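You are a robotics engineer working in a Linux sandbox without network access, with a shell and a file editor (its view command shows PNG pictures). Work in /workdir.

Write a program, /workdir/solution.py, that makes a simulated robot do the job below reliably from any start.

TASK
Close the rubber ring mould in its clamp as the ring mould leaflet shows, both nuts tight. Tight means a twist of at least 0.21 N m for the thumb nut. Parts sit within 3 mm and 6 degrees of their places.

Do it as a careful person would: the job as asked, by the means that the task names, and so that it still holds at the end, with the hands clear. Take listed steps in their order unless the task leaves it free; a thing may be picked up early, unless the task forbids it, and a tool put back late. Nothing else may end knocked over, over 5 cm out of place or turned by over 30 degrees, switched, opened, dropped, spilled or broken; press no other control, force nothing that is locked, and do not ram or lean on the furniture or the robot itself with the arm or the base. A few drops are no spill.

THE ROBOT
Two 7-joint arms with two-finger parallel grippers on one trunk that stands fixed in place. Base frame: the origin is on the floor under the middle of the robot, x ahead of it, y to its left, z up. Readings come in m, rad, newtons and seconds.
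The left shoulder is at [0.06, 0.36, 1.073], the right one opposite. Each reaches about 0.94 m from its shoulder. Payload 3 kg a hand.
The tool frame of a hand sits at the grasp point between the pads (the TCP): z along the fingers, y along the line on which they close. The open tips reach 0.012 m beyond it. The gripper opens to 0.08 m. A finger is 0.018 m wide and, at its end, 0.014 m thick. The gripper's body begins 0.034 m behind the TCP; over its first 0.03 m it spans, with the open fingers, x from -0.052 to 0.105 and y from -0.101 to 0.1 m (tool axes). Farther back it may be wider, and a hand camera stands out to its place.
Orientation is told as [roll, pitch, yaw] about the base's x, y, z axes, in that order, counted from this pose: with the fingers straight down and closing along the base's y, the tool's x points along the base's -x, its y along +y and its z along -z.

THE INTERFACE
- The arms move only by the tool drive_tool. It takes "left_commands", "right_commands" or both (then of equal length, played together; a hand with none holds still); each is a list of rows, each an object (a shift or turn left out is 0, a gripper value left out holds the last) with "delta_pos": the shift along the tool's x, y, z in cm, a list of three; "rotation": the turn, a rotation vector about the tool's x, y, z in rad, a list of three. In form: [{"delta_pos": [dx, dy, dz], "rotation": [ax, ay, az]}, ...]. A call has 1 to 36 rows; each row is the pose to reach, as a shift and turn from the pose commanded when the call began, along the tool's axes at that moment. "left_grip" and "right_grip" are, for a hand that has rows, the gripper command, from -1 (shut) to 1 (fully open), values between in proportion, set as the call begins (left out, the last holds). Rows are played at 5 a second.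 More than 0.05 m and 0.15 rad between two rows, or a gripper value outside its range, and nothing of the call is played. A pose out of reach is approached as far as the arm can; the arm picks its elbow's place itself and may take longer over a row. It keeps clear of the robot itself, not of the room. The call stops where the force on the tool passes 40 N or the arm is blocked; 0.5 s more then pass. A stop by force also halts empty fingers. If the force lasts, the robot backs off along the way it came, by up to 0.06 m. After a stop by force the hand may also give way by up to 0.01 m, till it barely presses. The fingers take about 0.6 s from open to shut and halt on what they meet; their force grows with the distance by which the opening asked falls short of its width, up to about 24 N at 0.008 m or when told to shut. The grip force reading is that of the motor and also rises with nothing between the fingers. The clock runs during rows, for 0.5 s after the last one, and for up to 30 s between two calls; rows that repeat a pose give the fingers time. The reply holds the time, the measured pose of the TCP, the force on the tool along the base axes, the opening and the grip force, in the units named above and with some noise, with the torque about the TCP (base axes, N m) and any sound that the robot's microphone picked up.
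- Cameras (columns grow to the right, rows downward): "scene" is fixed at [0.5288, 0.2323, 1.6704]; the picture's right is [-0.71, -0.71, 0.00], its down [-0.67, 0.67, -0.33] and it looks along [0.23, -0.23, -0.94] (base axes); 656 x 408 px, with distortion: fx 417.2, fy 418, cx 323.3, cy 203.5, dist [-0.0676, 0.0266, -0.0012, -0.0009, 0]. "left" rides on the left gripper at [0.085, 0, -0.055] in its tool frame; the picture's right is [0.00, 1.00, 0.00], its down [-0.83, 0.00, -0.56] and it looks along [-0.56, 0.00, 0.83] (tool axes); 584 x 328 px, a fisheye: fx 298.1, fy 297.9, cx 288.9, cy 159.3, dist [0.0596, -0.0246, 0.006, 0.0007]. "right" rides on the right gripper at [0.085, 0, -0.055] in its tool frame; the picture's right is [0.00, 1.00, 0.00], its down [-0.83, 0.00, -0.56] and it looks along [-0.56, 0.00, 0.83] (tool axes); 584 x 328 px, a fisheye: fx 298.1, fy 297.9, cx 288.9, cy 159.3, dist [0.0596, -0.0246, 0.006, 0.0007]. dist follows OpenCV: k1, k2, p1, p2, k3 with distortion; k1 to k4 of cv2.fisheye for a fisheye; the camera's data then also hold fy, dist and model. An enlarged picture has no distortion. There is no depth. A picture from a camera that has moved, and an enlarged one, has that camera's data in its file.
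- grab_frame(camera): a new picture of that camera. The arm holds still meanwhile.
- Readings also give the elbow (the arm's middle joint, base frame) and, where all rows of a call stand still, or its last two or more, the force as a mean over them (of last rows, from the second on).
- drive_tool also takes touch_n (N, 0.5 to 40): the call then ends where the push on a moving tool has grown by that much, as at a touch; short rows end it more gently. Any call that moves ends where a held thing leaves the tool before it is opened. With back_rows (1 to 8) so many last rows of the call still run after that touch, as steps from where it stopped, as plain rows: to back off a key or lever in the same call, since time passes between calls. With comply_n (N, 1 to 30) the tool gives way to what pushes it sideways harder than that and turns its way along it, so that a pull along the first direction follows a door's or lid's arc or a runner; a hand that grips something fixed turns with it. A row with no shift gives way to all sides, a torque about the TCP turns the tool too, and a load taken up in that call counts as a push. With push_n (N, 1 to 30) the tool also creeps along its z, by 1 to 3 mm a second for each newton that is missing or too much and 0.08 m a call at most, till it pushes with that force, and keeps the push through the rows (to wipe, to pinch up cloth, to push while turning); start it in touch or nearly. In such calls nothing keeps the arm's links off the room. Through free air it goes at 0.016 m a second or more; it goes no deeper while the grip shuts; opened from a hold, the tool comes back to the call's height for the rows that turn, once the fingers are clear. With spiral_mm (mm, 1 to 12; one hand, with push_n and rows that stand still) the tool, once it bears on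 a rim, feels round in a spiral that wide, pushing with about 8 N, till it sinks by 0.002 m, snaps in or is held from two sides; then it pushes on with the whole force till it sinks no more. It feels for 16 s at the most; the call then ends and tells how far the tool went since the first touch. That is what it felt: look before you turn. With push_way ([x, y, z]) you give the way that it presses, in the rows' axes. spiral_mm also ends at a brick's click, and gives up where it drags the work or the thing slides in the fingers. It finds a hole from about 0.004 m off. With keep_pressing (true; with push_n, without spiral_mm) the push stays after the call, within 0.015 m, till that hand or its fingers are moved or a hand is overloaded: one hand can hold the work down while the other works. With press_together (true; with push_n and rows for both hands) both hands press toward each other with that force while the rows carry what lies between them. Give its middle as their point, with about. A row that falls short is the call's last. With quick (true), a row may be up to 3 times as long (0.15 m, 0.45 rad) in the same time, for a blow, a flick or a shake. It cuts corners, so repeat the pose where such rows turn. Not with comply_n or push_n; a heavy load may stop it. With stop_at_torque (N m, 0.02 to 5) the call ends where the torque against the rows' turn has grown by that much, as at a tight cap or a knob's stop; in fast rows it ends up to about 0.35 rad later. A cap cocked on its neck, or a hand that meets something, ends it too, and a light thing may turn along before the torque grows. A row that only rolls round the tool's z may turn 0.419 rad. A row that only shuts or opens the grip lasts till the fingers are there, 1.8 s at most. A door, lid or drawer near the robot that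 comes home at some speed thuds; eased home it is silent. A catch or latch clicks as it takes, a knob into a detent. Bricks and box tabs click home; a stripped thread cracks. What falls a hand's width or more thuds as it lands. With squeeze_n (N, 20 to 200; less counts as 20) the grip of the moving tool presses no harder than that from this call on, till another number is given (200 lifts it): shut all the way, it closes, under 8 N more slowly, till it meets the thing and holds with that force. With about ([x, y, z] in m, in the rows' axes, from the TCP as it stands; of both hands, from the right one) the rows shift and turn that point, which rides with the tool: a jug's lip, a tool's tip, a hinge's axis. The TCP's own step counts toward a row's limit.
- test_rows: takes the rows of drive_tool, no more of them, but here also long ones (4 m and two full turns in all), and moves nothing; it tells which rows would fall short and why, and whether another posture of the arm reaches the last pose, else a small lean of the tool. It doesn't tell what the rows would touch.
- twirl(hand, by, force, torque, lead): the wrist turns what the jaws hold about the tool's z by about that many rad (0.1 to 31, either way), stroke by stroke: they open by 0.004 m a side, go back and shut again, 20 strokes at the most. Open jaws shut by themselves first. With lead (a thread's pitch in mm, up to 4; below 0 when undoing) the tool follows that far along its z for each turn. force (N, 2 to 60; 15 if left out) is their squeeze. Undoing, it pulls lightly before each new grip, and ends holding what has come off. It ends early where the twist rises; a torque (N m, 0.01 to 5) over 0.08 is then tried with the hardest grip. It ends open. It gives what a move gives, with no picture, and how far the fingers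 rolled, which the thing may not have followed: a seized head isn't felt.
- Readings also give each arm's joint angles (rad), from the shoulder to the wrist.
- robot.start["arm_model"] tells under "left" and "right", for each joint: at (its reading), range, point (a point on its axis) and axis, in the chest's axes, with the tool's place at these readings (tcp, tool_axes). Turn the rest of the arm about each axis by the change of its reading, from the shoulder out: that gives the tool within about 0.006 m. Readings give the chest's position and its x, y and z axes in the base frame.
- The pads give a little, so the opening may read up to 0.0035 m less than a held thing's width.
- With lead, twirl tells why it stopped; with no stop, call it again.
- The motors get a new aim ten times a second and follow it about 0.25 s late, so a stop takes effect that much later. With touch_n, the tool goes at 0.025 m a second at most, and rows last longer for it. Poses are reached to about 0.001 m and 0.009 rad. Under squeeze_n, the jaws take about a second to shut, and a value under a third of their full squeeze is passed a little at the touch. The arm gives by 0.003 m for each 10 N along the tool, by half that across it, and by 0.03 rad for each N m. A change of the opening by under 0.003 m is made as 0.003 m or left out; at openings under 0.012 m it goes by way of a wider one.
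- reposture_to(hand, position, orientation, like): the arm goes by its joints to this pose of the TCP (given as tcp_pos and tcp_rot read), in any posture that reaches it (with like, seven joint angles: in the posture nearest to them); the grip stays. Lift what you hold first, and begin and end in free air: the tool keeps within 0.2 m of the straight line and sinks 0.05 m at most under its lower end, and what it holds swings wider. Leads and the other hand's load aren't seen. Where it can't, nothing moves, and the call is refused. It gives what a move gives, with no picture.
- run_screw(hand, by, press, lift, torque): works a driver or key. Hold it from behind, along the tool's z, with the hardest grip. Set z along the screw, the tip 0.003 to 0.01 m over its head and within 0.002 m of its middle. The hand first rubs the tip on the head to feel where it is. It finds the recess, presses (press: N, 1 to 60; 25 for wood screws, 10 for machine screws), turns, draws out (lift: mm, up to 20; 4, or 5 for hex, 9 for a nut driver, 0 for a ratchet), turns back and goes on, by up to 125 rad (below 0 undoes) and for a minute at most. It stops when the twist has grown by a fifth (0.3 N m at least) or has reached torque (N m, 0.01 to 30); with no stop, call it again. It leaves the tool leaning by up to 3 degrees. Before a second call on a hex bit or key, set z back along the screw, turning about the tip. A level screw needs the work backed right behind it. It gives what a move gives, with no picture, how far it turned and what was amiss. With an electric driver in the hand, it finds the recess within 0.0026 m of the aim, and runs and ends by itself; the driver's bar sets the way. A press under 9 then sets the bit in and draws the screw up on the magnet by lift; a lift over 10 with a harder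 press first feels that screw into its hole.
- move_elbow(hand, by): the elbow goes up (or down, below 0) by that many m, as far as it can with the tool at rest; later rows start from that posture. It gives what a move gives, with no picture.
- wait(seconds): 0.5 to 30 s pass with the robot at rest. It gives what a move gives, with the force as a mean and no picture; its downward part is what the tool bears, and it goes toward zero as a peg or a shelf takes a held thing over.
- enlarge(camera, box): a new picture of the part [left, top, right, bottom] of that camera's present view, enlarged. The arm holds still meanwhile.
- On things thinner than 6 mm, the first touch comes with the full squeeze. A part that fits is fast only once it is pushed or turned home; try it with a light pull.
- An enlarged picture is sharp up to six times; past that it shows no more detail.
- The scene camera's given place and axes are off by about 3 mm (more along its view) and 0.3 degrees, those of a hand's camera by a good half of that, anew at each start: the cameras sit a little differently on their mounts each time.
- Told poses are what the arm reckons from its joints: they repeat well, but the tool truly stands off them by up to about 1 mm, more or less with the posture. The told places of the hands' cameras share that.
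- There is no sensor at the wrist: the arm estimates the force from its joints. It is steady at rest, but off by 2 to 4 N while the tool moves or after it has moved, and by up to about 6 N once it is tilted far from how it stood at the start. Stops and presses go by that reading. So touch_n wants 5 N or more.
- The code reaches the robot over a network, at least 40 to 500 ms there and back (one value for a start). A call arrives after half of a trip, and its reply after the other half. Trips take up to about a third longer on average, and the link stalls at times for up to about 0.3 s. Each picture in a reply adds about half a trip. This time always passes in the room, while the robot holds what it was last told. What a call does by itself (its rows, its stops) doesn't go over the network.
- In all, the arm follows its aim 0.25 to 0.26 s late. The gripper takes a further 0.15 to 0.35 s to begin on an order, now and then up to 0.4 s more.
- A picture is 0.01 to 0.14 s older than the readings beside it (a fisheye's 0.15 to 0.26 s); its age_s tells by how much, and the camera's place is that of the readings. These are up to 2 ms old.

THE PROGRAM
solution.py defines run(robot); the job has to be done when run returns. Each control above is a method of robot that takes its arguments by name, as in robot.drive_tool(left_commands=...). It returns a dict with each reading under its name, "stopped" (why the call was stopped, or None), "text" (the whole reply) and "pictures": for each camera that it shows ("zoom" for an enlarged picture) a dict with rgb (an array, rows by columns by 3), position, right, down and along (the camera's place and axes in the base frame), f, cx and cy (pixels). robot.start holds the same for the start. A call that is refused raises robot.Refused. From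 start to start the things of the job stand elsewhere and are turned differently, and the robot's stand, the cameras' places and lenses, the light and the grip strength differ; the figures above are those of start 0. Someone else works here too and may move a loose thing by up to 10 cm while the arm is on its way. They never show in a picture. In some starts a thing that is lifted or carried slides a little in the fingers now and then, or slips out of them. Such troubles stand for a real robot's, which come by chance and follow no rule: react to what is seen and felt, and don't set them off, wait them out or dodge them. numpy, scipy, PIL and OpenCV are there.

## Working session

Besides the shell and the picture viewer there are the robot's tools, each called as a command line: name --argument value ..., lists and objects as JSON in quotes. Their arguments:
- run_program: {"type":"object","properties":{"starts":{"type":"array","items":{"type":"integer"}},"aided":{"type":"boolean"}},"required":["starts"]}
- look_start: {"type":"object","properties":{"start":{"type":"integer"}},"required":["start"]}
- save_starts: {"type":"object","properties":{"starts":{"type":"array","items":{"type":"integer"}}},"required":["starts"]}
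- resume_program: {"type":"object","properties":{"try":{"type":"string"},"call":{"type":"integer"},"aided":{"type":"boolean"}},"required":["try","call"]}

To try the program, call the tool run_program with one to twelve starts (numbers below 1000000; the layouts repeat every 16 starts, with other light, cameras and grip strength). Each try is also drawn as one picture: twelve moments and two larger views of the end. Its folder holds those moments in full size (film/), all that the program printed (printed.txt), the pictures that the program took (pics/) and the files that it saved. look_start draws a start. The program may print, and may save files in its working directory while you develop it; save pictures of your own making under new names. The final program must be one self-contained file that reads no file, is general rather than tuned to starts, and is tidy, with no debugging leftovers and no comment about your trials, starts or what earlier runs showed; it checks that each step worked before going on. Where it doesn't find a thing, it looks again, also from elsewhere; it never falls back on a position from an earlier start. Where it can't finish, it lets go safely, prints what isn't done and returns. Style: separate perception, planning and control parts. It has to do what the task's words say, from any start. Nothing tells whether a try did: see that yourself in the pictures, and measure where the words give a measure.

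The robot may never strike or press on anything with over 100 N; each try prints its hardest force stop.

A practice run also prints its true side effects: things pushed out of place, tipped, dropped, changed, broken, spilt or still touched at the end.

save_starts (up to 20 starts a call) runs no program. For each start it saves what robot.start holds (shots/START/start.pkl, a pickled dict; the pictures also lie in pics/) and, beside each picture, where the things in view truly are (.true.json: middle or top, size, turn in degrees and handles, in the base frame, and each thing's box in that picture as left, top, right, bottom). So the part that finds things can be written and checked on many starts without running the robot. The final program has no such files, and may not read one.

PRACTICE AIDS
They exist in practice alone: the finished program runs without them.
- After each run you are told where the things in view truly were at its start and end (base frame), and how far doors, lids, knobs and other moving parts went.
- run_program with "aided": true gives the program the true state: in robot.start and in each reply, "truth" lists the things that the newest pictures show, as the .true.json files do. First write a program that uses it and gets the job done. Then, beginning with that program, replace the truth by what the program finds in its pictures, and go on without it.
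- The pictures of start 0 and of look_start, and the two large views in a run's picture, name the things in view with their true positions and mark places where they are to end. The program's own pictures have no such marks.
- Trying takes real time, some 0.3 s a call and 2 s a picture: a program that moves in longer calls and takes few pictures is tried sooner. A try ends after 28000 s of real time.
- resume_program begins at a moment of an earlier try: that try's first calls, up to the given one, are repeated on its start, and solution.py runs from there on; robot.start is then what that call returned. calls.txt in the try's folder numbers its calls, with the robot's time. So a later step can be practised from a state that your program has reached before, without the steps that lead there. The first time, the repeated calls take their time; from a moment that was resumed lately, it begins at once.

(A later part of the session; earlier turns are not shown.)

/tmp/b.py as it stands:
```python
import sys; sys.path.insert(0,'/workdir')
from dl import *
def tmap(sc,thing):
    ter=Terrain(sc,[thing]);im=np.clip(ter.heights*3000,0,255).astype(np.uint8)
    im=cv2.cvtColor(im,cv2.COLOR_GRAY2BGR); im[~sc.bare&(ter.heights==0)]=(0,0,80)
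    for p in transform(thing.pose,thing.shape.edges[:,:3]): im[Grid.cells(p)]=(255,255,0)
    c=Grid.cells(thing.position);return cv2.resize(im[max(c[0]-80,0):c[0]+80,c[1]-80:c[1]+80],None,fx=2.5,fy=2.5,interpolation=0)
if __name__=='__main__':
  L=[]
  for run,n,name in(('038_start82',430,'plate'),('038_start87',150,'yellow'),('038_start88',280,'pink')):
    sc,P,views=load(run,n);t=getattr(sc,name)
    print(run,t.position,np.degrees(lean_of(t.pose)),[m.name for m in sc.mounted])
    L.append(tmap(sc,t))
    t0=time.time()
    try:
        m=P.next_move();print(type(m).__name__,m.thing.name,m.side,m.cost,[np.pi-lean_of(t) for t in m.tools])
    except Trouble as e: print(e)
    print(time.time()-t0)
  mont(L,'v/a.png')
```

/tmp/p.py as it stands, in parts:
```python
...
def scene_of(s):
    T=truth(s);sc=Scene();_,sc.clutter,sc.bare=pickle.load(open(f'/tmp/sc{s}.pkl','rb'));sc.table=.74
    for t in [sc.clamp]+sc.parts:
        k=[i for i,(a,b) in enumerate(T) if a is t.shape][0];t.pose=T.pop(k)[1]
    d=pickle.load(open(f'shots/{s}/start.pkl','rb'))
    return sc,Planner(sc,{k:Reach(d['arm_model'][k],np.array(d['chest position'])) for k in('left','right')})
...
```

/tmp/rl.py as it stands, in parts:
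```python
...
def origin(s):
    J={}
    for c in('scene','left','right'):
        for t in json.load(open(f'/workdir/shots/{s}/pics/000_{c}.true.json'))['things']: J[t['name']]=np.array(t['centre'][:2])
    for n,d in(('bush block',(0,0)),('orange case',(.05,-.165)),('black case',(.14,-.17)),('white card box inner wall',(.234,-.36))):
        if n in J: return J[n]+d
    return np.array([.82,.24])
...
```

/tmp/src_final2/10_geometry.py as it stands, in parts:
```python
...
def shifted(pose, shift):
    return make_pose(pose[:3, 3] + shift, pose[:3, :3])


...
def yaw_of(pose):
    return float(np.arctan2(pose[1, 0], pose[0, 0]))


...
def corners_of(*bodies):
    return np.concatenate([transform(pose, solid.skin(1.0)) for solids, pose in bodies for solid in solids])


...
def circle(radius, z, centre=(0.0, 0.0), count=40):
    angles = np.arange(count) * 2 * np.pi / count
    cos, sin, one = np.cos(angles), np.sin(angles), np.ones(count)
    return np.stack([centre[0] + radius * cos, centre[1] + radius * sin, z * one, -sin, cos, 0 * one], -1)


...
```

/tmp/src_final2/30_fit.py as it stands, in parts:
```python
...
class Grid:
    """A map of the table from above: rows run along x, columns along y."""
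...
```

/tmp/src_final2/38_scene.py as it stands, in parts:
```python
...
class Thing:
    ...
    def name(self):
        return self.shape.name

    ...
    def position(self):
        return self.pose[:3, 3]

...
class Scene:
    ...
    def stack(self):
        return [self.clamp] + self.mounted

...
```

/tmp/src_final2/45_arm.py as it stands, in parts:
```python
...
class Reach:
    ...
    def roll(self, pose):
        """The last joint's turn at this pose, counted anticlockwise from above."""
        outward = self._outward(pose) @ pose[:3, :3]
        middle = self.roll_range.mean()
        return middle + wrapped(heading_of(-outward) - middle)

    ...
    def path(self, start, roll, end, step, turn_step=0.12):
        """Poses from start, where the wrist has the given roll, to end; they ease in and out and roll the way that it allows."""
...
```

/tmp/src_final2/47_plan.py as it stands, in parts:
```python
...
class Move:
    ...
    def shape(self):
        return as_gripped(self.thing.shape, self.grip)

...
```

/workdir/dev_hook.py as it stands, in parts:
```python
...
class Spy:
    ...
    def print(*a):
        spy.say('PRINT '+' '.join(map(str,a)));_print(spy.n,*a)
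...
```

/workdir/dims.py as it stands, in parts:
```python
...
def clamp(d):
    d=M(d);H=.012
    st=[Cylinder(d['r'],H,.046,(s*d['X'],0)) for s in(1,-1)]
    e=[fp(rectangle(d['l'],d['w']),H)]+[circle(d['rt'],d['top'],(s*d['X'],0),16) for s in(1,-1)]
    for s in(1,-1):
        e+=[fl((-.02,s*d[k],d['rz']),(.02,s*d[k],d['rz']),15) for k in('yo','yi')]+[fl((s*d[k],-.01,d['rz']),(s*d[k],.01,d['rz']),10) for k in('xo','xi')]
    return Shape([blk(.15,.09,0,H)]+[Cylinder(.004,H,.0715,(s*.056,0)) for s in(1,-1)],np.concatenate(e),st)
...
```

run_program --starts '[152,153,154,155,156,157,158,159]'

```text
start 152: the program ran to its end; ended at 1054 s after 277 calls; force stops 0; side effects: none; picture: runs/056_start152/film.png
truly, at the start (base frame, m): mould clamp middle [0.567, 0.009, 0.776], turned -114.0 degrees; yellow mould half middle [0.711, 0.236, 0.748], turned -19.0 degrees; pink mould half middle [0.714, -0.097, 0.748], turned -52.0 degrees; pressure plate middle [0.414, 0.083, 0.744], turned 80.0 degrees; slim brass core middle [0.707, 0.05, 0.751], turned -46.0 degrees; stout brass core middle [0.462, -0.139, 0.751], turned 25.0 degrees; brass sprue bush middle [0.637, -0.117, 0.757], turned -92.0 degrees; thumb nut middle [0.417, -0.087, 0.747], turned 27.0 degrees; thumb nut middle [0.575, -0.171, 0.747], turned -150.0 degrees; bush block middle [0.67, 0.14, 0.75], turned -90.0 degrees; orange case middle [0.62, 0.305, 0.749], turned -82.0 degrees; black case middle [0.53, 0.31, 0.749], turned -94.0 degrees; white card box right side middle [0.568, 0.392, 0.741], turned to 0.0 degrees (shut 90.0, open 0.0); white card box right back ear middle [0.651, 0.392, 0.741], turned to 0.0 degrees (shut 90.0, open 0.0); ring mould leaflet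 middle [0.887, 0.107, 0.873], turned -92.0 degrees; white card box right front ear middle [0.483, 0.392, 0.741], turned to -0.0 degrees (shut 90.0, open 0.0)
truly, at the end (base frame, m): mould clamp middle [0.564, 0.008, 0.776], turned -114.0 degrees; yellow mould half middle [0.565, 0.007, 0.76], turned -114.0 degrees; pink mould half middle [0.565, 0.008, 0.776], turned -114.0 degrees; pressure plate middle [0.564, 0.007, 0.788], turned 66.0 degrees; slim brass core middle [0.572, 0.023, 0.771], turned -123.0 degrees; stout brass core middle [0.559, -0.007, 0.771], turned 30.0 degrees; brass sprue bush middle [0.55, 0.015, 0.789], turned -87.0 degrees; thumb nut middle [0.588, 0.059, 0.799], turned -12.0 degrees; thumb nut middle [0.541, -0.043, 0.799], turned 157.0 degrees; white card box inner wall middle [0.436, 0.5, 0.741], turned to 0.0 degrees (shut 90.0, open 0.0); white card box wall top middle [0.46, 0.5, 0.741], turned to -0.0 degrees (shut 90.0, open 0.0); white card box front wall middle [0.485, 0.5, 0.741], turned to -0.0 degrees (shut 90.0, open 0.0); white card box right front ear middle [0.483, 0.392, 0.741], turned to -0.0 degrees (shut 90.0, open 0.0); white card box left front ear middle [0.483, 0.608, 0.741], turned to -0.0 degrees (shut 90.0, open 0.0); white card box middle [0.568, 0.5, 0.741], turned -90.0 degrees; white card box right side middle [0.568, 0.392, 0.741], turned to 0.0 degrees (shut 90.0, open 0.0)
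truly, parts that move: white card box right side turns from 90 (shut) to 0 (open) degrees: 0 at the start, 0 to 0 on the way, 0 at the end; white card box right back ear turns from 90 (shut) to 0 (open) degrees: 0 at the start, 0 to 0 on the way, 0 at the end; white card box right front ear turns from 90 (shut) to 0 (open) degrees: -0 at the start, -0 to -0 on the way, -0 at the end; white card box inner wall turns from 90 (shut) to 0 (open) degrees: 0 at the start, 0 to 0 on the way, 0 at the end; white card box wall top turns from 90 (shut) to 0 (open) degrees: -0 at the start, -0 to -0 on the way, -0 at the end; white card box front wall turns from 90 (shut) to 0 (open) degrees: -0 at the start, -0 to -0 on the way, -0 at the end; white card box left front ear turns from 90 (shut) to 0 (open) degrees: -0 at the start, -0 to -0 on the way, -0 at the end; white card box left side turns from 90 (shut) to 0 (open) degrees: 0 at the start, 0 to 0 on the way, 0 at the end
The mould is closed and both nuts are tight.

start 153: the program ran to its end; ended at 940 s after 261 calls; force stops 0; side effects: none; picture: runs/056_start153/film.png
truly, at the start (base frame, m): mould clamp middle [0.725, 0.063, 0.776], turned -87.0 degrees; yellow mould half middle [0.534, 0.032, 0.748], turned -69.0 degrees; pink mould half middle [0.728, -0.109, 0.748], turned 93.0 degrees; pressure plate middle [0.625, 0.238, 0.744], turned -118.0 degrees; slim brass core middle [0.809, 0.039, 0.751], turned -24.0 degrees; stout brass core middle [0.506, 0.238, 0.751], turned -26.0 degrees; brass sprue bush middle [0.588, 0.124, 0.757], turned -15.0 degrees; thumb nut middle [0.547, -0.118, 0.747], turned 142.0 degrees; thumb nut middle [0.811, 0.121, 0.747], turned 45.0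 degrees; black case middle [0.63, 0.36, 0.749], turned -94.0 degrees; white card box right front ear middle [0.583, 0.442, 0.741], turned to -0.0 degrees (shut 90.0, open 0.0); orange case middle [0.72, 0.355, 0.749], turned -82.0 degrees; white card box right side middle [0.668, 0.442, 0.741], turned to 0.0 degrees (shut 90.0, open 0.0); white card box inner wall middle [0.536, 0.55, 0.741], turned to 0.0 degrees (shut 90.0, open 0.0); white card box wall top middle [0.56, 0.55, 0.741], turned to -0.0 degrees (shut 90.0, open 0.0); bush block middle [0.77, 0.19, 0.75], turned -90.0 degrees
truly, at the end (base frame, m): mould clamp middle [0.724, 0.063, 0.776], turned -89.0 degrees; yellow mould half middle [0.725, 0.062, 0.76], turned -89.0 degrees; pink mould half middle [0.725, 0.062, 0.776], turned -88.0 degrees; pressure plate middle [0.724, 0.062, 0.788], turned -89.0 degrees; slim brass core middle [0.724, 0.079, 0.771], turned 85.0 degrees; stout brass core middle [0.725, 0.046, 0.771], turned -25.0 degrees; brass sprue bush middle [0.708, 0.061, 0.789], turned -14.0 degrees; thumb nut middle [0.723, 0.119, 0.799], turned 127.0 degrees; thumb nut middle [0.725, 0.007, 0.799], turned -4.0 degrees; white card box inner wall middle [0.536, 0.55, 0.741], turned to 0.0 degrees (shut 90.0, open 0.0); white card box wall top middle [0.56, 0.55, 0.741], turned to -0.0 degrees (shut 90.0, open 0.0); white card box front wall middle [0.585, 0.55, 0.741], turned to -0.0 degrees (shut 90.0, open 0.0); white card box right front ear middle [0.583, 0.442, 0.741], turned to -0.0 degrees (shut 90.0, open 0.0); white card box left front ear middle [0.583, 0.658, 0.741], turned to -0.0 degrees (shut 90.0, open 0.0); black case middle [0.63, 0.36, 0.749], turned -94.0 degrees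; white card box middle [0.668, 0.55, 0.741], turned -90.0 degrees
truly, parts that move: white card box right front ear turns from 90 (shut) to 0 (open) degrees: -0 at the start, -0 to -0 on the way, -0 at the end; white card box right side turns from 90 (shut) to 0 (open) degrees: 0 at the start, 0 to 0 on the way, 0 at the end; white card box inner wall turns from 90 (shut) to 0 (open) degrees: 0 at the start, 0 to 0 on the way, 0 at the end; white card box wall top turns from 90 (shut) to 0 (open) degrees: -0 at the start, -0 to -0 on the way, -0 at the end; white card box front wall turns from 90 (shut) to 0 (open) degrees: -0 at the start, -0 to -0 on the way, -0 at the end; white card box left front ear turns from 90 (shut) to 0 (open) degrees: -0 at the start, -0 to -0 on the way, -0 at the end; white card box right back ear turns from 90 (shut) to 0 (open) degrees: 0 at the start, 0 to 0 on the way, 0 at the end; white card box right lid wing turns from 90 (shut) to 0 (open) degrees: 0 at the start, 0 to 0 on the way, 0 at the end
The mould is closed and both nuts are tight.

start 154: the program ran to its end; ended at 939 s after 259 calls; force stops 1, the hardest at 40 N; side effects: none; picture: runs/056_start154/film.png
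truly, at the start (base frame, m): mould clamp middle [0.636, 0.106, 0.776], turned -84.0 degrees; yellow mould half middle [0.503, 0.242, 0.748], turned 140.0 degrees; pink mould half middle [0.743, 0.002, 0.748], turned -79.0 degrees; pressure plate middle [0.534, 0.029, 0.744], turned 90.0 degrees; slim brass core middle [0.478, -0.056, 0.751], turned -135.0 degrees; stout brass core middle [0.597, 0.277, 0.751], turned -164.0 degrees; brass sprue bush middle [0.803, 0.242, 0.757], turned -175.0 degrees; thumb nut middle [0.516, 0.157, 0.747], turned 70.0 degrees; thumb nut middle [0.65, -0.017, 0.747], turned -163.0 degrees; black case middle [0.58, 0.41, 0.749], turned -94.0 degrees; bush block middle [0.72, 0.24, 0.75], turned -90.0 degrees; orange case middle [0.67, 0.405, 0.749], turned -82.0 degrees; white card box right front ear middle [0.533, 0.492, 0.741], turned to -0.0 degrees (shut 90.0, open 0.0); white card box right side middle [0.618, 0.492, 0.741], turned to 0.0 degrees (shut 90.0, open 0.0)
truly, at the end (base frame, m): mould clamp middle [0.634, 0.106, 0.776], turned -84.0 degrees; yellow mould half middle [0.634, 0.106, 0.76], turned -84.0 degrees; pink mould half middle [0.634, 0.106, 0.776], turned -84.0 degrees; pressure plate middle [0.634, 0.105, 0.788], turned 96.0 degrees; slim brass core middle [0.633, 0.123, 0.771], turned -128.0 degrees; stout brass core middle [0.636, 0.09, 0.771], turned -159.0 degrees; brass sprue bush middle [0.618, 0.104, 0.789], turned -171.0 degrees; thumb nut middle [0.64, 0.05, 0.799], turned 18.0 degrees; thumb nut middle [0.628, 0.162, 0.799], turned 167.0 degrees; white card box inner wall middle [0.486, 0.6, 0.741], turned to 0.0 degrees (shut 90.0, open 0.0); white card box right front ear middle [0.533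, 0.492, 0.741], turned to -0.0 degrees (shut 90.0, open 0.0); white card box wall top middle [0.51, 0.6, 0.741], turned to -0.0 degrees (shut 90.0, open 0.0); white card box front wall middle [0.535, 0.6, 0.741], turned to -0.0 degrees (shut 90.0, open 0.0); black case middle [0.58, 0.41, 0.749], turned -94.0 degrees; white card box right side middle [0.618, 0.492, 0.741], turned to 0.0 degrees (shut 90.0, open 0.0); white card box left front ear middle [0.533, 0.708, 0.741], turned to -0.0 degrees (shut 90.0, open 0.0)
truly, parts that move: white card box right front ear turns from 90 (shut) to 0 (open) degrees: -0 at the start, -0 to -0 on the way, -0 at the end; white card box right side turns from 90 (shut) to 0 (open) degrees: 0 at the start, 0 to 0 on the way, 0 at the end; white card box inner wall turns from 90 (shut) to 0 (open) degrees: 0 at the start, 0 to 0 on the way, 0 at the end; white card box wall top turns from 90 (shut) to 0 (open) degrees: -0 at the start, -0 to -0 on the way, -0 at the end; white card box front wall turns from 90 (shut) to 0 (open) degrees: -0 at the start, -0 to -0 on the way, -0 at the end; white card box left front ear turns from 90 (shut) to 0 (open) degrees: -0 at the start, -0 to -0 on the way, -0 at the end; white card box right back ear turns from 90 (shut) to 0 (open) degrees: 0 at the start, 0 to 0 on the way, 0 at the end; white card box right lid wing turns from 90 (shut) to 0 (open) degrees: 0 at the start, 0 to 0 on the way, 0 at the end
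The mould is closed and both nuts are tight.

start 155: the program ran to its end; ended at 1171 s after 325 calls; force stops 0; side effects: none; picture: runs/056_start155/film.png
truly, at the start (base frame, m): mould clamp middle [0.683, -0.018, 0.776], turned -99.0 degrees; yellow mould half middle [0.725, 0.226, 0.748], turned -105.0 degrees; pink mould half middle [0.76, -0.159, 0.748], turned -155.0 degrees; pressure plate middle [0.501, 0.021, 0.744], turned -76.0 degrees; slim brass core middle [0.571, 0.056, 0.751], turned -108.0 degrees; stout brass core middle [0.615, 0.206, 0.751], turned 99.0 degrees; brass sprue bush middle [0.513, -0.034, 0.757], turned -54.0 degrees; thumb nut middle [0.509, -0.197, 0.747], turned 155.0 degrees; thumb nut middle [0.586, -0.044, 0.747], turned 154.0 degrees; bush block middle [0.72, 0.14, 0.75], turned -90.0 degrees; black case middle [0.58, 0.31, 0.749], turned -94.0 degrees; orange case middle [0.67, 0.305, 0.749], turned -82.0 degrees; white card box right side middle [0.618, 0.392, 0.741], turned to 0.0 degrees (shut 90.0, open 0.0); white card box right front ear middle [0.533, 0.392, 0.741], turned to -0.0 degrees (shut 90.0, open 0.0); white card box right back ear middle [0.701, 0.392, 0.741], turned to 0.0 degrees (shut 90.0, open 0.0); ring mould leaflet middle [0.922, 0.041, 0.873], turned -89.0 degrees
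truly, at the end (base frame, m): mould clamp middle [0.682, -0.019, 0.776], turned -100.0 degrees; yellow mould half middle [0.682, -0.019, 0.76], turned -100.0 degrees; pink mould half middle [0.681, -0.019, 0.776], turned -100.0 degrees; pressure plate middle [0.681, -0.02, 0.788], turned -100.0 degrees; slim brass core middle [0.685, -0.002, 0.771], turned -104.0 degrees; stout brass core middle [0.679, -0.035, 0.771], turned 104.0 degrees; brass sprue bush middle [0.664, -0.017, 0.789], turned -49.0 degrees; thumb nut middle [0.672, -0.074, 0.799], turned 88.0 degrees; thumb nut middle [0.691, 0.036, 0.799], turned 104.0 degrees; white card box inner wall middle [0.486, 0.5, 0.741], turned to 0.0 degrees (shut 90.0, open 0.0); white card box wall top middle [0.51, 0.5, 0.741], turned to -0.0 degrees (shut 90.0, open 0.0); white card box front wall middle [0.535, 0.5, 0.741], turned to -0.0 degrees (shut 90.0, open 0.0); white card box left front ear middle [0.533, 0.608, 0.741], turned to -0.0 degrees (shut 90.0, open 0.0); white card box right front ear middle [0.533, 0.392, 0.741], turned to -0.0 degrees (shut 90.0, open 0.0); white card box middle [0.618, 0.5, 0.741], turned -90.0 degrees; white card box left side middle [0.618, 0.608, 0.741], turned to 0.0 degrees (shut 90.0, open 0.0)
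truly, parts that move: white card box right side turns from 90 (shut) to 0 (open) degrees: 0 at the start, 0 to 0 on the way, 0 at the end; white card box right front ear turns from 90 (shut) to 0 (open) degrees: -0 at the start, -0 to -0 on the way, -0 at the end; white card box right back ear turns from 90 (shut) to 0 (open) degrees: 0 at the start, 0 to 0 on the way, 0 at the end; white card box inner wall turns from 90 (shut) to 0 (open) degrees: 0 at the start, 0 to 0 on the way, 0 at the end; white card box wall top turns from 90 (shut) to 0 (open) degrees: -0 at the start, -0 to -0 on the way, -0 at the end; white card box front wall turns from 90 (shut) to 0 (open) degrees: -0 at the start, -0 to -0 on the way, -0 at the end; white card box left front ear turns from 90 (shut) to 0 (open) degrees: -0 at the start, -0 to -0 on the way, -0 at the end; white card box left side turns from 90 (shut) to 0 (open) degrees: 0 at the start, 0 to 0 on the way, 0 at the end
Set back: the part slipped out of the fingers.
The mould is closed and both nuts are tight.

start 156: the program ran to its end; ended at 1281 s after 337 calls; force stops 0; side effects: none; picture: runs/056_start156/film.png
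truly, at the start (base frame, m): mould clamp middle [0.694, -0.078, 0.776], turned -88.0 degrees; yellow mould half middle [0.547, 0.078, 0.748], turned -173.0 degrees; pink mould half middle [0.542, -0.234, 0.748], turned 172.0 degrees; pressure plate middle [0.818, -0.199, 0.744], turned -97.0 degrees; slim brass core middle [0.617, -0.1, 0.751], turned -31.0 degrees; stout brass core middle [0.575, -0.173, 0.751], turned -58.0 degrees; brass sprue bush middle [0.573, -0.067, 0.757], turned -160.0 degrees; thumb nut middle [0.51, -0.04, 0.747], turned 25.0 degrees; thumb nut middle [0.617, -0.262, 0.747], turned 4.0 degrees; black case middle [0.63, 0.21, 0.749], turned -94.0 degrees; orange case middle [0.72, 0.205, 0.749], turned -82.0 degrees; bush block middle [0.77, 0.04, 0.75], turned -90.0 degrees; white card box right side middle [0.668, 0.292, 0.741], turned to 0.0 degrees (shut 90.0, open 0.0); white card box right front ear middle [0.583, 0.292, 0.741], turned to -0.0 degrees (shut 90.0, open 0.0); white card box right back ear middle [0.751, 0.292, 0.741], turned to 0.0 degrees (shut 90.0, open 0.0); white card box right lid wing middle [0.832, 0.302, 0.741], turned to 0.0 degrees (shut 90.0, open 0.0)
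truly, at the end (base frame, m): mould clamp middle [0.69, -0.078, 0.776], turned -89.0 degrees; yellow mould half middle [0.691, -0.077, 0.76], turned -89.0 degrees; pink mould half middle [0.691, -0.077, 0.776], turned -88.0 degrees; pressure plate middle [0.691, -0.077, 0.788], turned -89.0 degrees; slim brass core middle [0.691, -0.06, 0.771], turned 45.0 degrees; stout brass core middle [0.692, -0.093, 0.771], turned -56.0 degrees; brass sprue bush middle [0.674, -0.077, 0.789], turned -160.0 degrees; thumb nut middle [0.689, -0.022, 0.799], turned -77.0 degrees; thumb nut middle [0.692, -0.134, 0.799], turned -53.0 degrees; white card box inner wall middle [0.536, 0.4, 0.741], turned to 0.0 degrees (shut 90.0, open 0.0); white card box left front ear middle [0.583, 0.508, 0.741], turned to -0.0 degrees (shut 90.0, open 0.0); white card box wall top middle [0.56, 0.4, 0.741], turned to -0.0 degrees (shut 90.0, open 0.0); white card box front wall middle [0.585, 0.4, 0.741], turned to -0.0 degrees (shut 90.0, open 0.0); red case middle [0.63, 0.59, 0.749], turned -85.0 degrees; white card box left side middle [0.668, 0.508, 0.741], turned to 0.0 degrees (shut 90.0, open 0.0); white card box right front ear middle [0.583, 0.292, 0.741], turned to -0.0 degrees (shut 90.0, open 0.0)
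truly, parts that move: white card box right side turns from 90 (shut) to 0 (open) degrees: 0 at the start, 0 to 0 on the way, 0 at the end; white card box right front ear turns from 90 (shut) to 0 (open) degrees: -0 at the start, -0 to -0 on the way, -0 at the end; white card box right back ear turns from 90 (shut) to 0 (open) degrees: 0 at the start, 0 to 0 on the way, 0 at the end; white card box right lid wing turns from 90 (shut) to 0 (open) degrees: 0 at the start, 0 to 0 on the way, 0 at the end; white card box inner wall turns from 90 (shut) to 0 (open) degrees: 0 at the start, 0 to 0 on the way, 0 at the end; white card box left front ear turns from 90 (shut) to 0 (open) degrees: -0 at the start, -0 to -0 on the way, -0 at the end; white card box wall top turns from 90 (shut) to 0 (open) degrees: -0 at the start, -0 to -0 on the way, -0 at the end; white card box front wall turns from 90 (shut) to 0 (open) degrees: -0 at the start, -0 to -0 on the way, -0 at the end
Set back: the pressure plate is not where it was.
The mould is closed and both nuts are tight.

start 157: the program ran to its end; ended at 920 s after 263 calls; force stops 0; side effects: none; picture: runs/056_start157/film.png
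truly, at the start (base frame, m): mould clamp middle [0.695, 0.005, 0.776], turned -99.0 degrees; yellow mould half middle [0.746, 0.225, 0.748], turned -159.0 degrees; pink mould half middle [0.792, -0.131, 0.748], turned -94.0 degrees; pressure plate middle [0.516, 0.187, 0.744], turned 107.0 degrees; slim brass core middle [0.615, 0.149, 0.751], turned -56.0 degrees; stout brass core middle [0.527, -0.106, 0.751], turned -22.0 degrees; brass sprue bush middle [0.711, 0.153, 0.757], turned 134.0 degrees; thumb nut middle [0.817, -0.029, 0.747], turned 23.0 degrees; thumb nut middle [0.573, -0.001, 0.747], turned -131.0 degrees; black case middle [0.63, 0.31, 0.749], turned -94.0 degrees; white card box right front ear middle [0.583, 0.392, 0.741], turned to -0.0 degrees (shut 90.0, open 0.0); orange case middle [0.72, 0.305, 0.749], turned -82.0 degrees; white card box right side middle [0.668, 0.392, 0.741], turned to 0.0 degrees (shut 90.0, open 0.0); white card box right back ear middle [0.751, 0.392, 0.741], turned to 0.0 degrees (shut 90.0, open 0.0); white card box front wall middle [0.585, 0.5, 0.741], turned to -0.0 degrees (shut 90.0, open 0.0); white card box wall top middle [0.56, 0.5, 0.741], turned to -0.0 degrees (shut 90.0, open 0.0)
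truly, at the end (base frame, m): mould clamp middle [0.694, 0.005, 0.776], turned -99.0 degrees; yellow mould half middle [0.694, 0.004, 0.76], turned -99.0 degrees; pink mould half middle [0.694, 0.004, 0.776], turned -100.0 degrees; pressure plate middle [0.694, 0.005, 0.788], turned 81.0 degrees; slim brass core middle [0.697, 0.021, 0.771], turned -47.0 degrees; stout brass core middle [0.691, -0.012, 0.771], turned -18.0 degrees; brass sprue bush middle [0.677, 0.006, 0.789], turned 140.0 degrees; thumb nut middle [0.685, -0.05, 0.799], turned -110.0 degrees; thumb nut middle [0.703, 0.06, 0.799], turned -158.0 degrees; white card box inner wall middle [0.536, 0.5, 0.741], turned to 0.0 degrees (shut 90.0, open 0.0); white card box wall top middle [0.56, 0.5, 0.741], turned to -0.0 degrees (shut 90.0, open 0.0); white card box front wall middle [0.585, 0.5, 0.741], turned to -0.0 degrees (shut 90.0, open 0.0); white card box left front ear middle [0.583, 0.608, 0.741], turned to -0.0 degrees (shut 90.0, open 0.0); white card box right front ear middle [0.583, 0.392, 0.741], turned to -0.0 degrees (shut 90.0, open 0.0); white card box middle [0.668, 0.5, 0.741], turned -90.0 degrees
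truly, parts that move: white card box right front ear turns from 90 (shut) to 0 (open) degrees: -0 at the start, -0 to -0 on the way, -0 at the end; white card box right side turns from 90 (shut) to 0 (open) degrees: 0 at the start, 0 to 0 on the way, 0 at the end; white card box right back ear turns from 90 (shut) to 0 (open) degrees: 0 at the start, 0 to 0 on the way, 0 at the end; white card box front wall turns from 90 (shut) to 0 (open) degrees: -0 at the start, -0 to -0 on the way, -0 at the end; white card box wall top turns from 90 (shut) to 0 (open) degrees: -0 at the start, -0 to -0 on the way, -0 at the end; white card box inner wall turns from 90 (shut) to 0 (open) degrees: 0 at the start, 0 to 0 on the way, 0 at the end; white card box left front ear turns from 90 (shut) to 0 (open) degrees: -0 at the start, -0 to -0 on the way, -0 at the end; white card box right lid wing turns from 90 (shut) to 0 (open) degrees: 0 at the start, 0 to 0 on the way, 0 at the end
The mould is closed and both nuts are tight.

start 158: the program ran to its end; ended at 1306 s after 335 calls; force stops 0; side effects: none; picture: runs/056_start158/film.png
truly, at the start (base frame, m): mould clamp middle [0.63, -0.084, 0.776], turned -90.0 degrees; yellow mould half middle [0.559, 0.101, 0.748], turned 46.0 degrees; pink mould half middle [0.694, -0.223, 0.748], turned -54.0 degrees; pressure plate middle [0.472, -0.291, 0.744], turned 8.0 degrees; slim brass core middle [0.71, -0.025, 0.751], turned -26.0 degrees; stout brass core middle [0.766, -0.081, 0.751], turned -162.0 degrees; brass sprue bush middle [0.434, 0.136, 0.757], turned -38.0 degrees; thumb nut middle [0.513, -0.054, 0.747], turned -27.0 degrees; thumb nut middle [0.514, -0.142, 0.747], turned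 94.0 degrees; black case middle [0.53, 0.21, 0.749], turned -94.0 degrees; orange case middle [0.62, 0.205, 0.749], turned -82.0 degrees; white card box right front ear middle [0.483, 0.292, 0.741], turned to -0.0 degrees (shut 90.0, open 0.0); white card box right side middle [0.568, 0.292, 0.741], turned to 0.0 degrees (shut 90.0, open 0.0); white card box right back ear middle [0.651, 0.292, 0.741], turned to 0.0 degrees (shut 90.0, open 0.0); bush block middle [0.67, 0.04, 0.75], turned -90.0 degrees; white card box front wall middle [0.485, 0.4, 0.741], turned to -0.0 degrees (shut 90.0, open 0.0)
truly, at the end (base frame, m): mould clamp middle [0.627, -0.085, 0.776], turned -92.0 degrees; yellow mould half middle [0.627, -0.084, 0.76], turned -92.0 degrees; pink mould half middle [0.627, -0.084, 0.776], turned -92.0 degrees; pressure plate middle [0.627, -0.086, 0.788], turned 88.0 degrees; slim brass core middle [0.627, -0.067, 0.771], turned -85.0 degrees; stout brass core middle [0.626, -0.1, 0.771], turned -135.0 degrees; brass sprue bush middle [0.61, -0.084, 0.789], turned -38.0 degrees; thumb nut middle [0.628, -0.029, 0.799], turned -75.0 degrees; thumb nut middle [0.625, -0.141, 0.799], turned 20.0 degrees; white card box left front ear middle [0.483, 0.508, 0.741], turned to -0.0 degrees (shut 90.0, open 0.0); white card box inner wall middle [0.436, 0.4, 0.741], turned to 0.0 degrees (shut 90.0, open 0.0); white card box wall top middle [0.46, 0.4, 0.741], turned to -0.0 degrees (shut 90.0, open 0.0); white card box front wall middle [0.485, 0.4, 0.741], turned to -0.0 degrees (shut 90.0, open 0.0); red case middle [0.53, 0.59, 0.749], turned -85.0 degrees; white card box left side middle [0.568, 0.508, 0.741], turned to 0.0 degrees (shut 90.0, open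 0.0); white card box middle [0.568, 0.4, 0.741], turned -90.0 degrees
truly, parts that move: white card box right front ear turns from 90 (shut) to 0 (open) degrees: -0 at the start, -0 to -0 on the way, -0 at the end; white card box right side turns from 90 (shut) to 0 (open) degrees: 0 at the start, 0 to 0 on the way, 0 at the end; white card box right back ear turns from 90 (shut) to 0 (open) degrees: 0 at the start, 0 to 0 on the way, 0 at the end; white card box front wall turns from 90 (shut) to 0 (open) degrees: -0 at the start, -0 to -0 on the way, -0 at the end; white card box left front ear turns from 90 (shut) to 0 (open) degrees: -0 at the start, -0 to -0 on the way, -0 at the end; white card box inner wall turns from 90 (shut) to 0 (open) degrees: 0 at the start, 0 to 0 on the way, 0 at the end; white card box wall top turns from 90 (shut) to 0 (open) degrees: -0 at the start, -0 to -0 on the way, -0 at the end; white card box left side turns from 90 (shut) to 0 (open) degrees: 0 at the start, 0 to 0 on the way, 0 at the end
Set back: the part slipped out of the fingers.
Set back: the part slipped out of the fingers.
The mould is closed and both nuts are tight.

start 159: the program ran to its end; ended at 1129 s after 325 calls; force stops 0; side effects: none; picture: runs/056_start159/film.png
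truly, at the start (base frame, m): mould clamp middle [0.801, -0.061, 0.776], turned 52.0 degrees; yellow mould half middle [0.626, 0.18, 0.748], turned 99.0 degrees; pink mould half middle [0.695, -0.216, 0.748], turned -60.0 degrees; pressure plate middle [0.666, -0.065, 0.744], turned -96.0 degrees; slim brass core middle [0.793, 0.178, 0.751], turned 157.0 degrees; stout brass core middle [0.577, 0.042, 0.751], turned 163.0 degrees; brass sprue bush middle [0.875, 0.102, 0.757], turned 117.0 degrees; thumb nut middle [0.589, -0.033, 0.747], turned 140.0 degrees; thumb nut middle [0.654, 0.086, 0.747], turned 113.0 degrees; black case middle [0.68, 0.26, 0.749], turned -94.0 degrees; white card box right front ear middle [0.633, 0.342, 0.741], turned to -0.0 degrees (shut 90.0, open 0.0); white card box right side middle [0.718, 0.342, 0.741], turned to 0.0 degrees (shut 90.0, open 0.0); white card box inner wall middle [0.586, 0.45, 0.741], turned to 0.0 degrees (shut 90.0, open 0.0); orange case middle [0.77, 0.255, 0.749], turned -82.0 degrees; white card box wall top middle [0.61, 0.45, 0.741], turned to -0.0 degrees (shut 90.0, open 0.0); white card box front wall middle [0.635, 0.45, 0.741], turned to -0.0 degrees (shut 90.0, open 0.0)
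truly, at the end (base frame, m): mould clamp middle [0.749, -0.033, 0.776], turned 78.0 degrees; yellow mould half middle [0.75, -0.032, 0.76], turned 78.0 degrees; pink mould half middle [0.75, -0.032, 0.776], turned 78.0 degrees; pressure plate middle [0.75, -0.033, 0.788], turned -102.0 degrees; slim brass core middle [0.747, -0.049, 0.771], turned 148.0 degrees; stout brass core middle [0.753, -0.016, 0.771], turned 167.0 degrees; brass sprue bush middle [0.767, -0.036, 0.789], turned 135.0 degrees; thumb nut middle [0.738, -0.087, 0.799], turned 60.0 degrees; thumb nut middle [0.761, 0.022, 0.799], turned 52.0 degrees; white card box inner wall middle [0.586, 0.45, 0.741], turned to 0.0 degrees (shut 90.0, open 0.0); white card box wall top middle [0.61, 0.45, 0.741], turned to -0.0 degrees (shut 90.0, open 0.0); white card box front wall middle [0.635, 0.45, 0.741], turned to -0.0 degrees (shut 90.0, open 0.0); white card box left front ear middle [0.633, 0.558, 0.741], turned to -0.0 degrees (shut 90.0, open 0.0); white card box right front ear middle [0.633, 0.342, 0.741], turned to -0.0 degrees (shut 90.0, open 0.0)
truly, parts that move: white card box right front ear turns from 90 (shut) to 0 (open) degrees: -0 at the start, -0 to -0 on the way, -0 at the end; white card box right side turns from 90 (shut) to 0 (open) degrees: 0 at the start, 0 to 0 on the way, 0 at the end; white card box inner wall turns from 90 (shut) to 0 (open) degrees: 0 at the start, 0 to 0 on the way, 0 at the end; white card box wall top turns from 90 (shut) to 0 (open) degrees: -0 at the start, -0 to -0 on the way, -0 at the end; white card box front wall turns from 90 (shut) to 0 (open) degrees: -0 at the start, -0 to -0 on the way, -0 at the end; white card box left front ear turns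 from 90 (shut) to 0 (open) degrees: -0 at the start, -0 to -0 on the way, -0 at the end; white card box right back ear turns from 90 (shut) to 0 (open) degrees: 0 at the start, 0 to 0 on the way, 0 at the end; white card box right lid wing turns from 90 (shut) to 0 (open) degrees: 0 at the start, 0 to 0 on the way, 0 at the end
Set back: the right hand met something on its way.
The mould is closed and both nuts are tight.
```

```bash
cd /workdir && export OMP_NUM_THREADS=1 && cat /tmp/mc.py | head -60; cat > /tmp/dist.py <<'E'
import sys; sys.path.insert(0,'/tmp')
from rl import *
import matplotlib
E
python - <<'E'
import sys; sys.path.insert(0,'/tmp')
from rl import *
im=np.full((560,1300,3),255,np.uint8)
def far(p): return min(np.linalg.norm(p-np.array([.06,s*.36,1.073])) for s in(1,-1))
col={'gold':(0,160,230),'pink':(180,120,255),'steel':(100,160,100),'black':(0,0,0)}
D=[]
for s in range(16):
    sc,P=scene_of(s);b=origin(s)
    print(s,b.round(2),'clamp',(sc.clamp.position[:2]-b).round(3),round(np.degrees(yaw_of(sc.clamp.pose))),'far',[(t.name[:6],round(far(t.position),3)) for t in [sc.clamp]+sc.parts if far(t.position)>.86])
    for t in [sc.clamp]+sc.parts:
        for off,o in((0,b),(650,np.array([.75,.14]))):
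            q=corners_of((t.shape.solids[:1],t.pose))[:,:2]-o
            px=np.stack([off+230-q[:,1]*1000,200-q[:,0]*1000],1).astype(np.int32)
            if t is not sc.clamp: cv2.polylines(im,[cv2.convexHull(px)],True,col[t.shape.colour],1)
            else: cv2.circle(im,tuple(map(int,px.mean(0))),4,(255,0,0),-1)
for sg in(1,-1):
    for a in np.arange(-1.2,1.2,.01):
        r=np.sqrt(.94**2-.32**2);q=np.array([.06+r*np.cos(a),sg*.36+r*np.sin(a)])-(.75,.14)
        if -.4<q[1]<.22: cv2.circle(im,(int(650+230-q[1]*1000),int(200-q[0]*1000)),1,(0,0,255),-1)
cv2.imwrite('v/a.png',im)
E
```

```text
import sys; sys.path.insert(0,'/tmp')
from p import *
import p as M
from scipy.optimize import minimize
from b import tmap
def rest(sc,thing,pose,rng):
    sh=thing.shape;ter=Terrain(sc,[thing]);pts=np.concatenate([s.skin(3*MM) for s in sh.solids])
    com=UP*(27*MM if sh is BUSH else sh.height/2)
    base=flat_pose(yaw=yaw_of(pose)+rng.normal()*(3 if sh.is_round else .2))
    u=rng.random()
    if sh.is_round and u<.8: base=base@make_pose(axes=rotation([0,np.pi/2,0]))
    elif (sh.soft or sh is BUSH) and u>.88: base=base@make_pose(axes=rotation([np.pi,0,0]))
    xy=pose[:2,3]+rng.normal(size=2)*(.03 if sh.is_round else .012)
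    def P(x):
        p=make_pose((*(xy+x[2:]*.05),0),rotation([x[0],x[1],0])@base[:3,:3])@make_pose(-com)
        w=transform(p,pts);return raised(p,(sc.table+ter.heights[Grid.cells(w)]-w[:,2]).max())
    f=lambda x: transform(P(x),com)[2]+(.15 if sh.is_round else .4)*.05*np.hypot(*x[2:])+1e-4*np.hypot(*x[:2])
    x=np.zeros(4);fx=f(x)
    for s in np.geomspace(.25,.01,500):
        y=x+s*rng.normal(size=4)*(rng.random(4)<.6);fy=f(y)
        if fy<fx: x,fx=y,fy
    return P(x)
def apply(sc,m):
    if isinstance(m,Drag):
        t=m.thing;t.pose=shifted(t.pose,m.shift)
    elif m.thing is sc.clamp: sc.move_stack(m.place.pose);return
    else:
        t=m.thing;t.pose=m.place.pose
        if m.place.host: sc.mounted.append(t);return
    # settle
    A=t.pose[:3,:3];com=transform(t.pose,UP*t.shape.height/2)
    if t.shape.is_round and abs(A[2,2])<.7: sw=swing_between(A[:,2],unit(A[:,2]*(1,1,0)))
    else: k=2 if t.shape.is_round else np.abs(A[2]).argmax();sw=swing_between(A[:,k]*np.sign(A[2,k]),UP)
    p=make_pose(com,rotation(sw)@A)@flat_pose(z=-t.shape.height/2)
    if t.shape.reversible and p[2,2]<-.5: p=p@turned_over(2,t.shape.height/2,t.shape.height/2)
    t.pose=raised(p,sc.table-corners_of((t.shape.solids,p))[:,2].min())
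def tag(m): return ('DRAG' if isinstance(m,Drag) else 'mount' if m.place.host else 'mv')+':'+m.thing.name[:3]
def cases(s,K):
    rng=np.random.default_rng(s);sc,P=scene_of(s);out=[]
    m=P.clamp_move()
    if m: sc.clamp.pose=m.place.pose
    T=[sc.clamp]+sc.parts
    while len(sc.mounted)<8:
        m=P.next_move()
        if not isinstance(m,Drag) and m.place.host and m.thing.shape is not NUT:
            R=P.reaches[m.side];a,b=m.tools;ter=Terrain(sc,[m.thing]);lp=inverse(m.grip)
            skin=np.concatenate([hand_skin(m.shape.width)]+[transform(lp,x.skin(8*MM)) for x in m.shape.solids])
            v=Viewpoints(R,CAM_ON_TOOL).of_stack(sc,b,ter,skin,[(hand_solids(m.shape.width),np.eye(4)),(m.shape.solids,lp)])
            a=raised(a,.015);path=[a]*2+route(R,ter,a,R.roll(a),v,skin,.03)+[v]*4+route(R,ter,v,R.roll(v),raised(b,m.place.entry+.015),skin,.03)
            for k in range(K):
                pose=rest(sc,m.thing,path[rng.integers(len(path))]@lp,rng)
                out.append((s,T.index(m.thing),[pose if t is m.thing else t.pose for t in T],[T.index(t) for t in sc.mounted]))
        apply(sc,m)
    return out
def setup(c):
    sc,P=scene_of(c[0]);T=[sc.clamp]+sc.parts
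    for t,p in zip(T,c[2]): t.pose=p
    sc.mounted=[T[i] for i in c[3]];return sc,P,T[c[1]]
def solve(c):
    sc,P,t=setup(c);o=[]
0 [0.82 0.14] clamp [-0.06 -0.14] -3 far [('thumb ', np.float64(0.877)), ('sprue ', np.float64(0.863))]
1 [0.67 0.19] clamp [-0.01 -0.16] 5 far []
2 [0.67 0.19] clamp [-0.09 -0.15] 106 far []
3 [0.67 0.09] clamp [-0.11 -0.13] 38 far []
4 [0.72 0.24] clamp [ 0.01 -0.12] 162 far []
5 [0.82 0.24] clamp [-0.08 -0.27] 165 far [('stout ', np.float64(0.929))]
6 [0.77 0.09] clamp [-0.01 -0.11] -164 far [('sprue ', np.float64(0.905))]
7 [0.67 0.14] clamp [ 0.02 -0.12] -165 far []
8 [0.67 0.14] clamp [-0.1  -0.13] -114 far []
9 [0.77 0.19] clamp [-0.04 -0.13] -87 far [('slim c', np.float64(0.88))]
10 [0.72 0.24] clamp [-0.08 -0.13] -84 far []
11 [0.72 0.14] clamp [-0.04 -0.16] -99 far []
12 [0.77 0.04] clamp [-0.08 -0.12] -88 far []
13 [0.77 0.14] clamp [-0.07 -0.14] -99 far [('thumb ', np.float64(0.891))]
14 [0.67 0.04] clamp [-0.04 -0.12] -90 far []
15 [0.82 0.09] clamp [-0.02 -0.15] 52 far [('clamp', np.float64(0.866)), ('sprue ', np.float64(0.917))]
```

View /workdir/v/a.png

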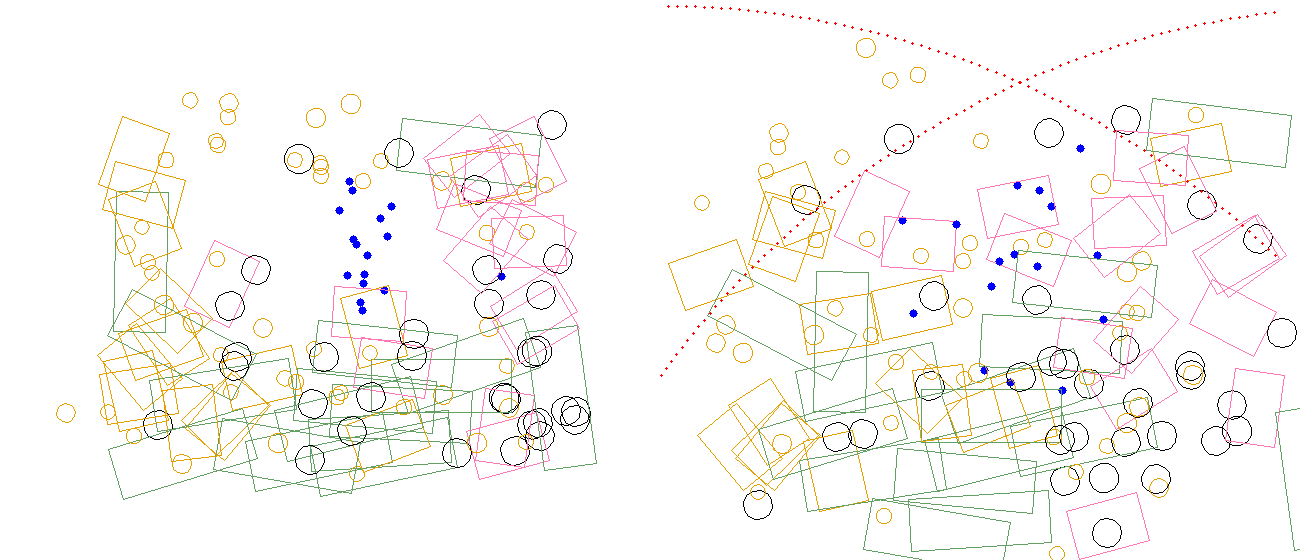

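```bash
cd /workdir && export OMP_NUM_THREADS=1 && cat /tmp/p.py | head -40; cat > /tmp/sh.py <<'E'
import sys; sys.path.insert(0,'/tmp')
import rl
from rl import *
OFF=[(x,y) for x in(.82,.77,.72,.67) for y in(.04,.09,.14,.19,.24)]
def make(k):
    s=k%16;sc,P=scene_of(s);d=np.array(OFF[k//16])-origin(s);c=np.rint(d/Grid.CELL).astype(int)
    for t in [sc.clamp]+sc.parts: t.pose=shifted(t.pose,(*d,0))
    sc.clutter=np.roll(sc.clutter,c,(0,1));sc.bare=np.roll(sc.bare,c,(0,1))
    return sc,P
rl.make=make
def far(p): return min(np.linalg.norm(p-np.array([.06,s*.36,1.073])) for s in(1,-1))
if __name__=='__main__':
    import multiprocessing as mp,collections
    K=range(int(sys.argv[1]),int(sys.argv[2])) if len(sys.argv)==3 else map(int,sys.argv[1].split(','))
    with mp.Pool(2) as p: R=p.map(go,K,2)
    print(sum(r[1] for r in R),'/',len(R),'max time',max(r[3] for r in R))
    print(collections.Counter(' '.join(r[2]) for r in R if r[1]).most_common(12))
    for r in R:
        if not r[1]:
            sc,P=make(r[0]);print(r[0],r[0]%16,OFF[r[0]//16],r[2],[(t.name[:6],round(float(far(t.position)),3)) for t in [sc.clamp]+sc.parts if t.name in r[2][-1] and far(t.position)>.85])
E
time python /tmp/sh.py 0 160
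```

```text
import sys; sys.path.insert(0,'/workdir')
from dl import *
def scene_of(s):
    T=truth(s);sc=Scene();_,sc.clutter,sc.bare=pickle.load(open(f'/tmp/sc{s}.pkl','rb'));sc.table=.74
    for t in [sc.clamp]+sc.parts:
        k=[i for i,(a,b) in enumerate(T) if a is t.shape][0];t.pose=T.pop(k)[1]
    d=pickle.load(open(f'shots/{s}/start.pkl','rb'))
    return sc,Planner(sc,{k:Reach(d['arm_model'][k],np.array(d['chest position'])) for k in('left','right')})
def fmt(m):
    t=m.thing.pose@m.grip
    return f"{(chr(83)+chr(76)+chr(32)) if m.slides else str()}{m.thing.name[:3]}:{m.side[0]}{'' if m.place.host else '>'+str((m.place.pose[:2,3]-m.thing.position[:2]).round(2))+str(round(wrapped(yaw_of(m.place.pose)-yaw_of(m.thing.pose)),1))}{'t%.2f'%(np.pi-lean_of(t)) if np.pi-lean_of(t)>.01 else ''} {m.cost:.1f}"
if __name__=='__main__':
  for s in range(int(sys.argv[1]),int(sys.argv[2])):
    sc,P=scene_of(s);t0=time.time();o=[]
    try:
        m=P.clamp_move()
        if m: o.append(fmt(m));sc.clamp.pose=m.place.pose
        while len(sc.mounted)<8 and len(o)<16:
            m=P.next_move()
            if isinstance(m,Drag): o.append(f'DRAG {m.thing.name} {m.side} {m.shift} t{np.pi-lean_of(m.start):.2f} {m.cost:.1f}');m.thing.pose=shifted(m.thing.pose,m.shift);continue
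            o.append(fmt(m));m.thing.pose=m.place.pose
            if m.place.host: sc.mounted.append(m.thing)
    except Trouble as e: o.append(str(e))
    print(s,' | '.join(o),round(time.time()-t0,1))
140 / 160 max time 11
[('', 38), ('SLmv:cla', 25), ('mv:pin', 11), ('mv:thu', 11), ('SLmv:cla mv:thu', 8), ('DRAG:pre', 7), ('mv:cla mv:thu', 5), ('mv:thu mv:pin', 5), ('mv:spr', 4), ('SLmv:cla mv:spr', 3), ('mv:yel mv:thu', 2), ('mv:pin mv:thu', 2)]
4 4 (0.82, 0.04) ['SLmv:cla', 'STUCK the stout core cannot be brought to its place'] [('stout ', 0.973)]
5 5 (0.82, 0.04) ['STUCK the stout core cannot be brought to its place'] [('stout ', 0.958)]
6 6 (0.82, 0.04) ['SLmv:cla', 'mv:yel', 'STUCK the sprue bush cannot be brought to its place'] [('sprue ', 0.964)]
10 10 (0.82, 0.04) ['mv:pin', 'STUCK the sprue bush cannot be brought to its place'] [('sprue ', 0.961)]
14 14 (0.82, 0.04) ['SLmv:cla', 'STUCK the stout core cannot be brought to its place'] [('stout ', 0.96)]
20 4 (0.82, 0.09) ['SLmv:cla', 'mv:sli', 'STUCK the stout core cannot be brought to its place'] [('stout ', 0.958)]
21 5 (0.82, 0.09) ['mv:thu', 'STUCK the stout core cannot be brought to its place'] [('stout ', 0.973)]
22 6 (0.82, 0.09) ['SLmv:cla', 'mv:pin', 'mv:yel', 'STUCK the sprue bush cannot be brought to its place'] [('sprue ', 0.95)]
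26 10 (0.82, 0.09) ['mv:pin', 'STUCK the sprue bush cannot be brought to its place'] [('sprue ', 0.945)]
30 14 (0.82, 0.09) ['SLmv:cla', 'mv:sli', 'mv:pin', 'STUCK the stout core cannot be brought to its place'] [('stout ', 0.976)]
36 4 (0.82, 0.14) ['SLmv:cla', 'mv:sli', 'STUCK the stout core cannot be brought to its place'] [('stout ', 0.945)]
37 5 (0.82, 0.14) ['mv:yel', 'mv:sli', 'STUCK the stout core cannot be brought to its place'] [('stout ', 0.956)]
44 12 (0.82, 0.14) ['mv:thu', 'STUCK the pressure plate cannot be brought to its place'] [('pressu', 0.911)]
46 14 (0.82, 0.14) ['mv:sli', 'STUCK the stout core cannot be brought to its place'] [('stout ', 0.98)]
60 12 (0.82, 0.19) ['STUCK the pressure plate cannot be brought to its place'] [('pressu', 0.927)]
62 14 (0.82, 0.19) ['SLmv:cla', 'STUCK the stout core cannot be brought to its place'] [('stout ', 0.963)]
70 6 (0.82, 0.24) ['SLmv:cla', 'mv:thu', 'STUCK the yellow mould half cannot be brought to its place'] [('yellow', 0.918)]
72 8 (0.82, 0.24) ['mv:thu', 'mv:spr', 'STUCK the pink mould half cannot be brought to its place'] [('pink m', 0.941)]
76 12 (0.82, 0.24) ['STUCK the pressure plate cannot be brought to its place'] [('pressu', 0.944)]
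78 14 (0.82, 0.24) ['STUCK the stout core cannot be brought to its place'] [('stout ', 0.95)]
real	4m5.963s
user	7m49.386s
sys	0m16.958s
```

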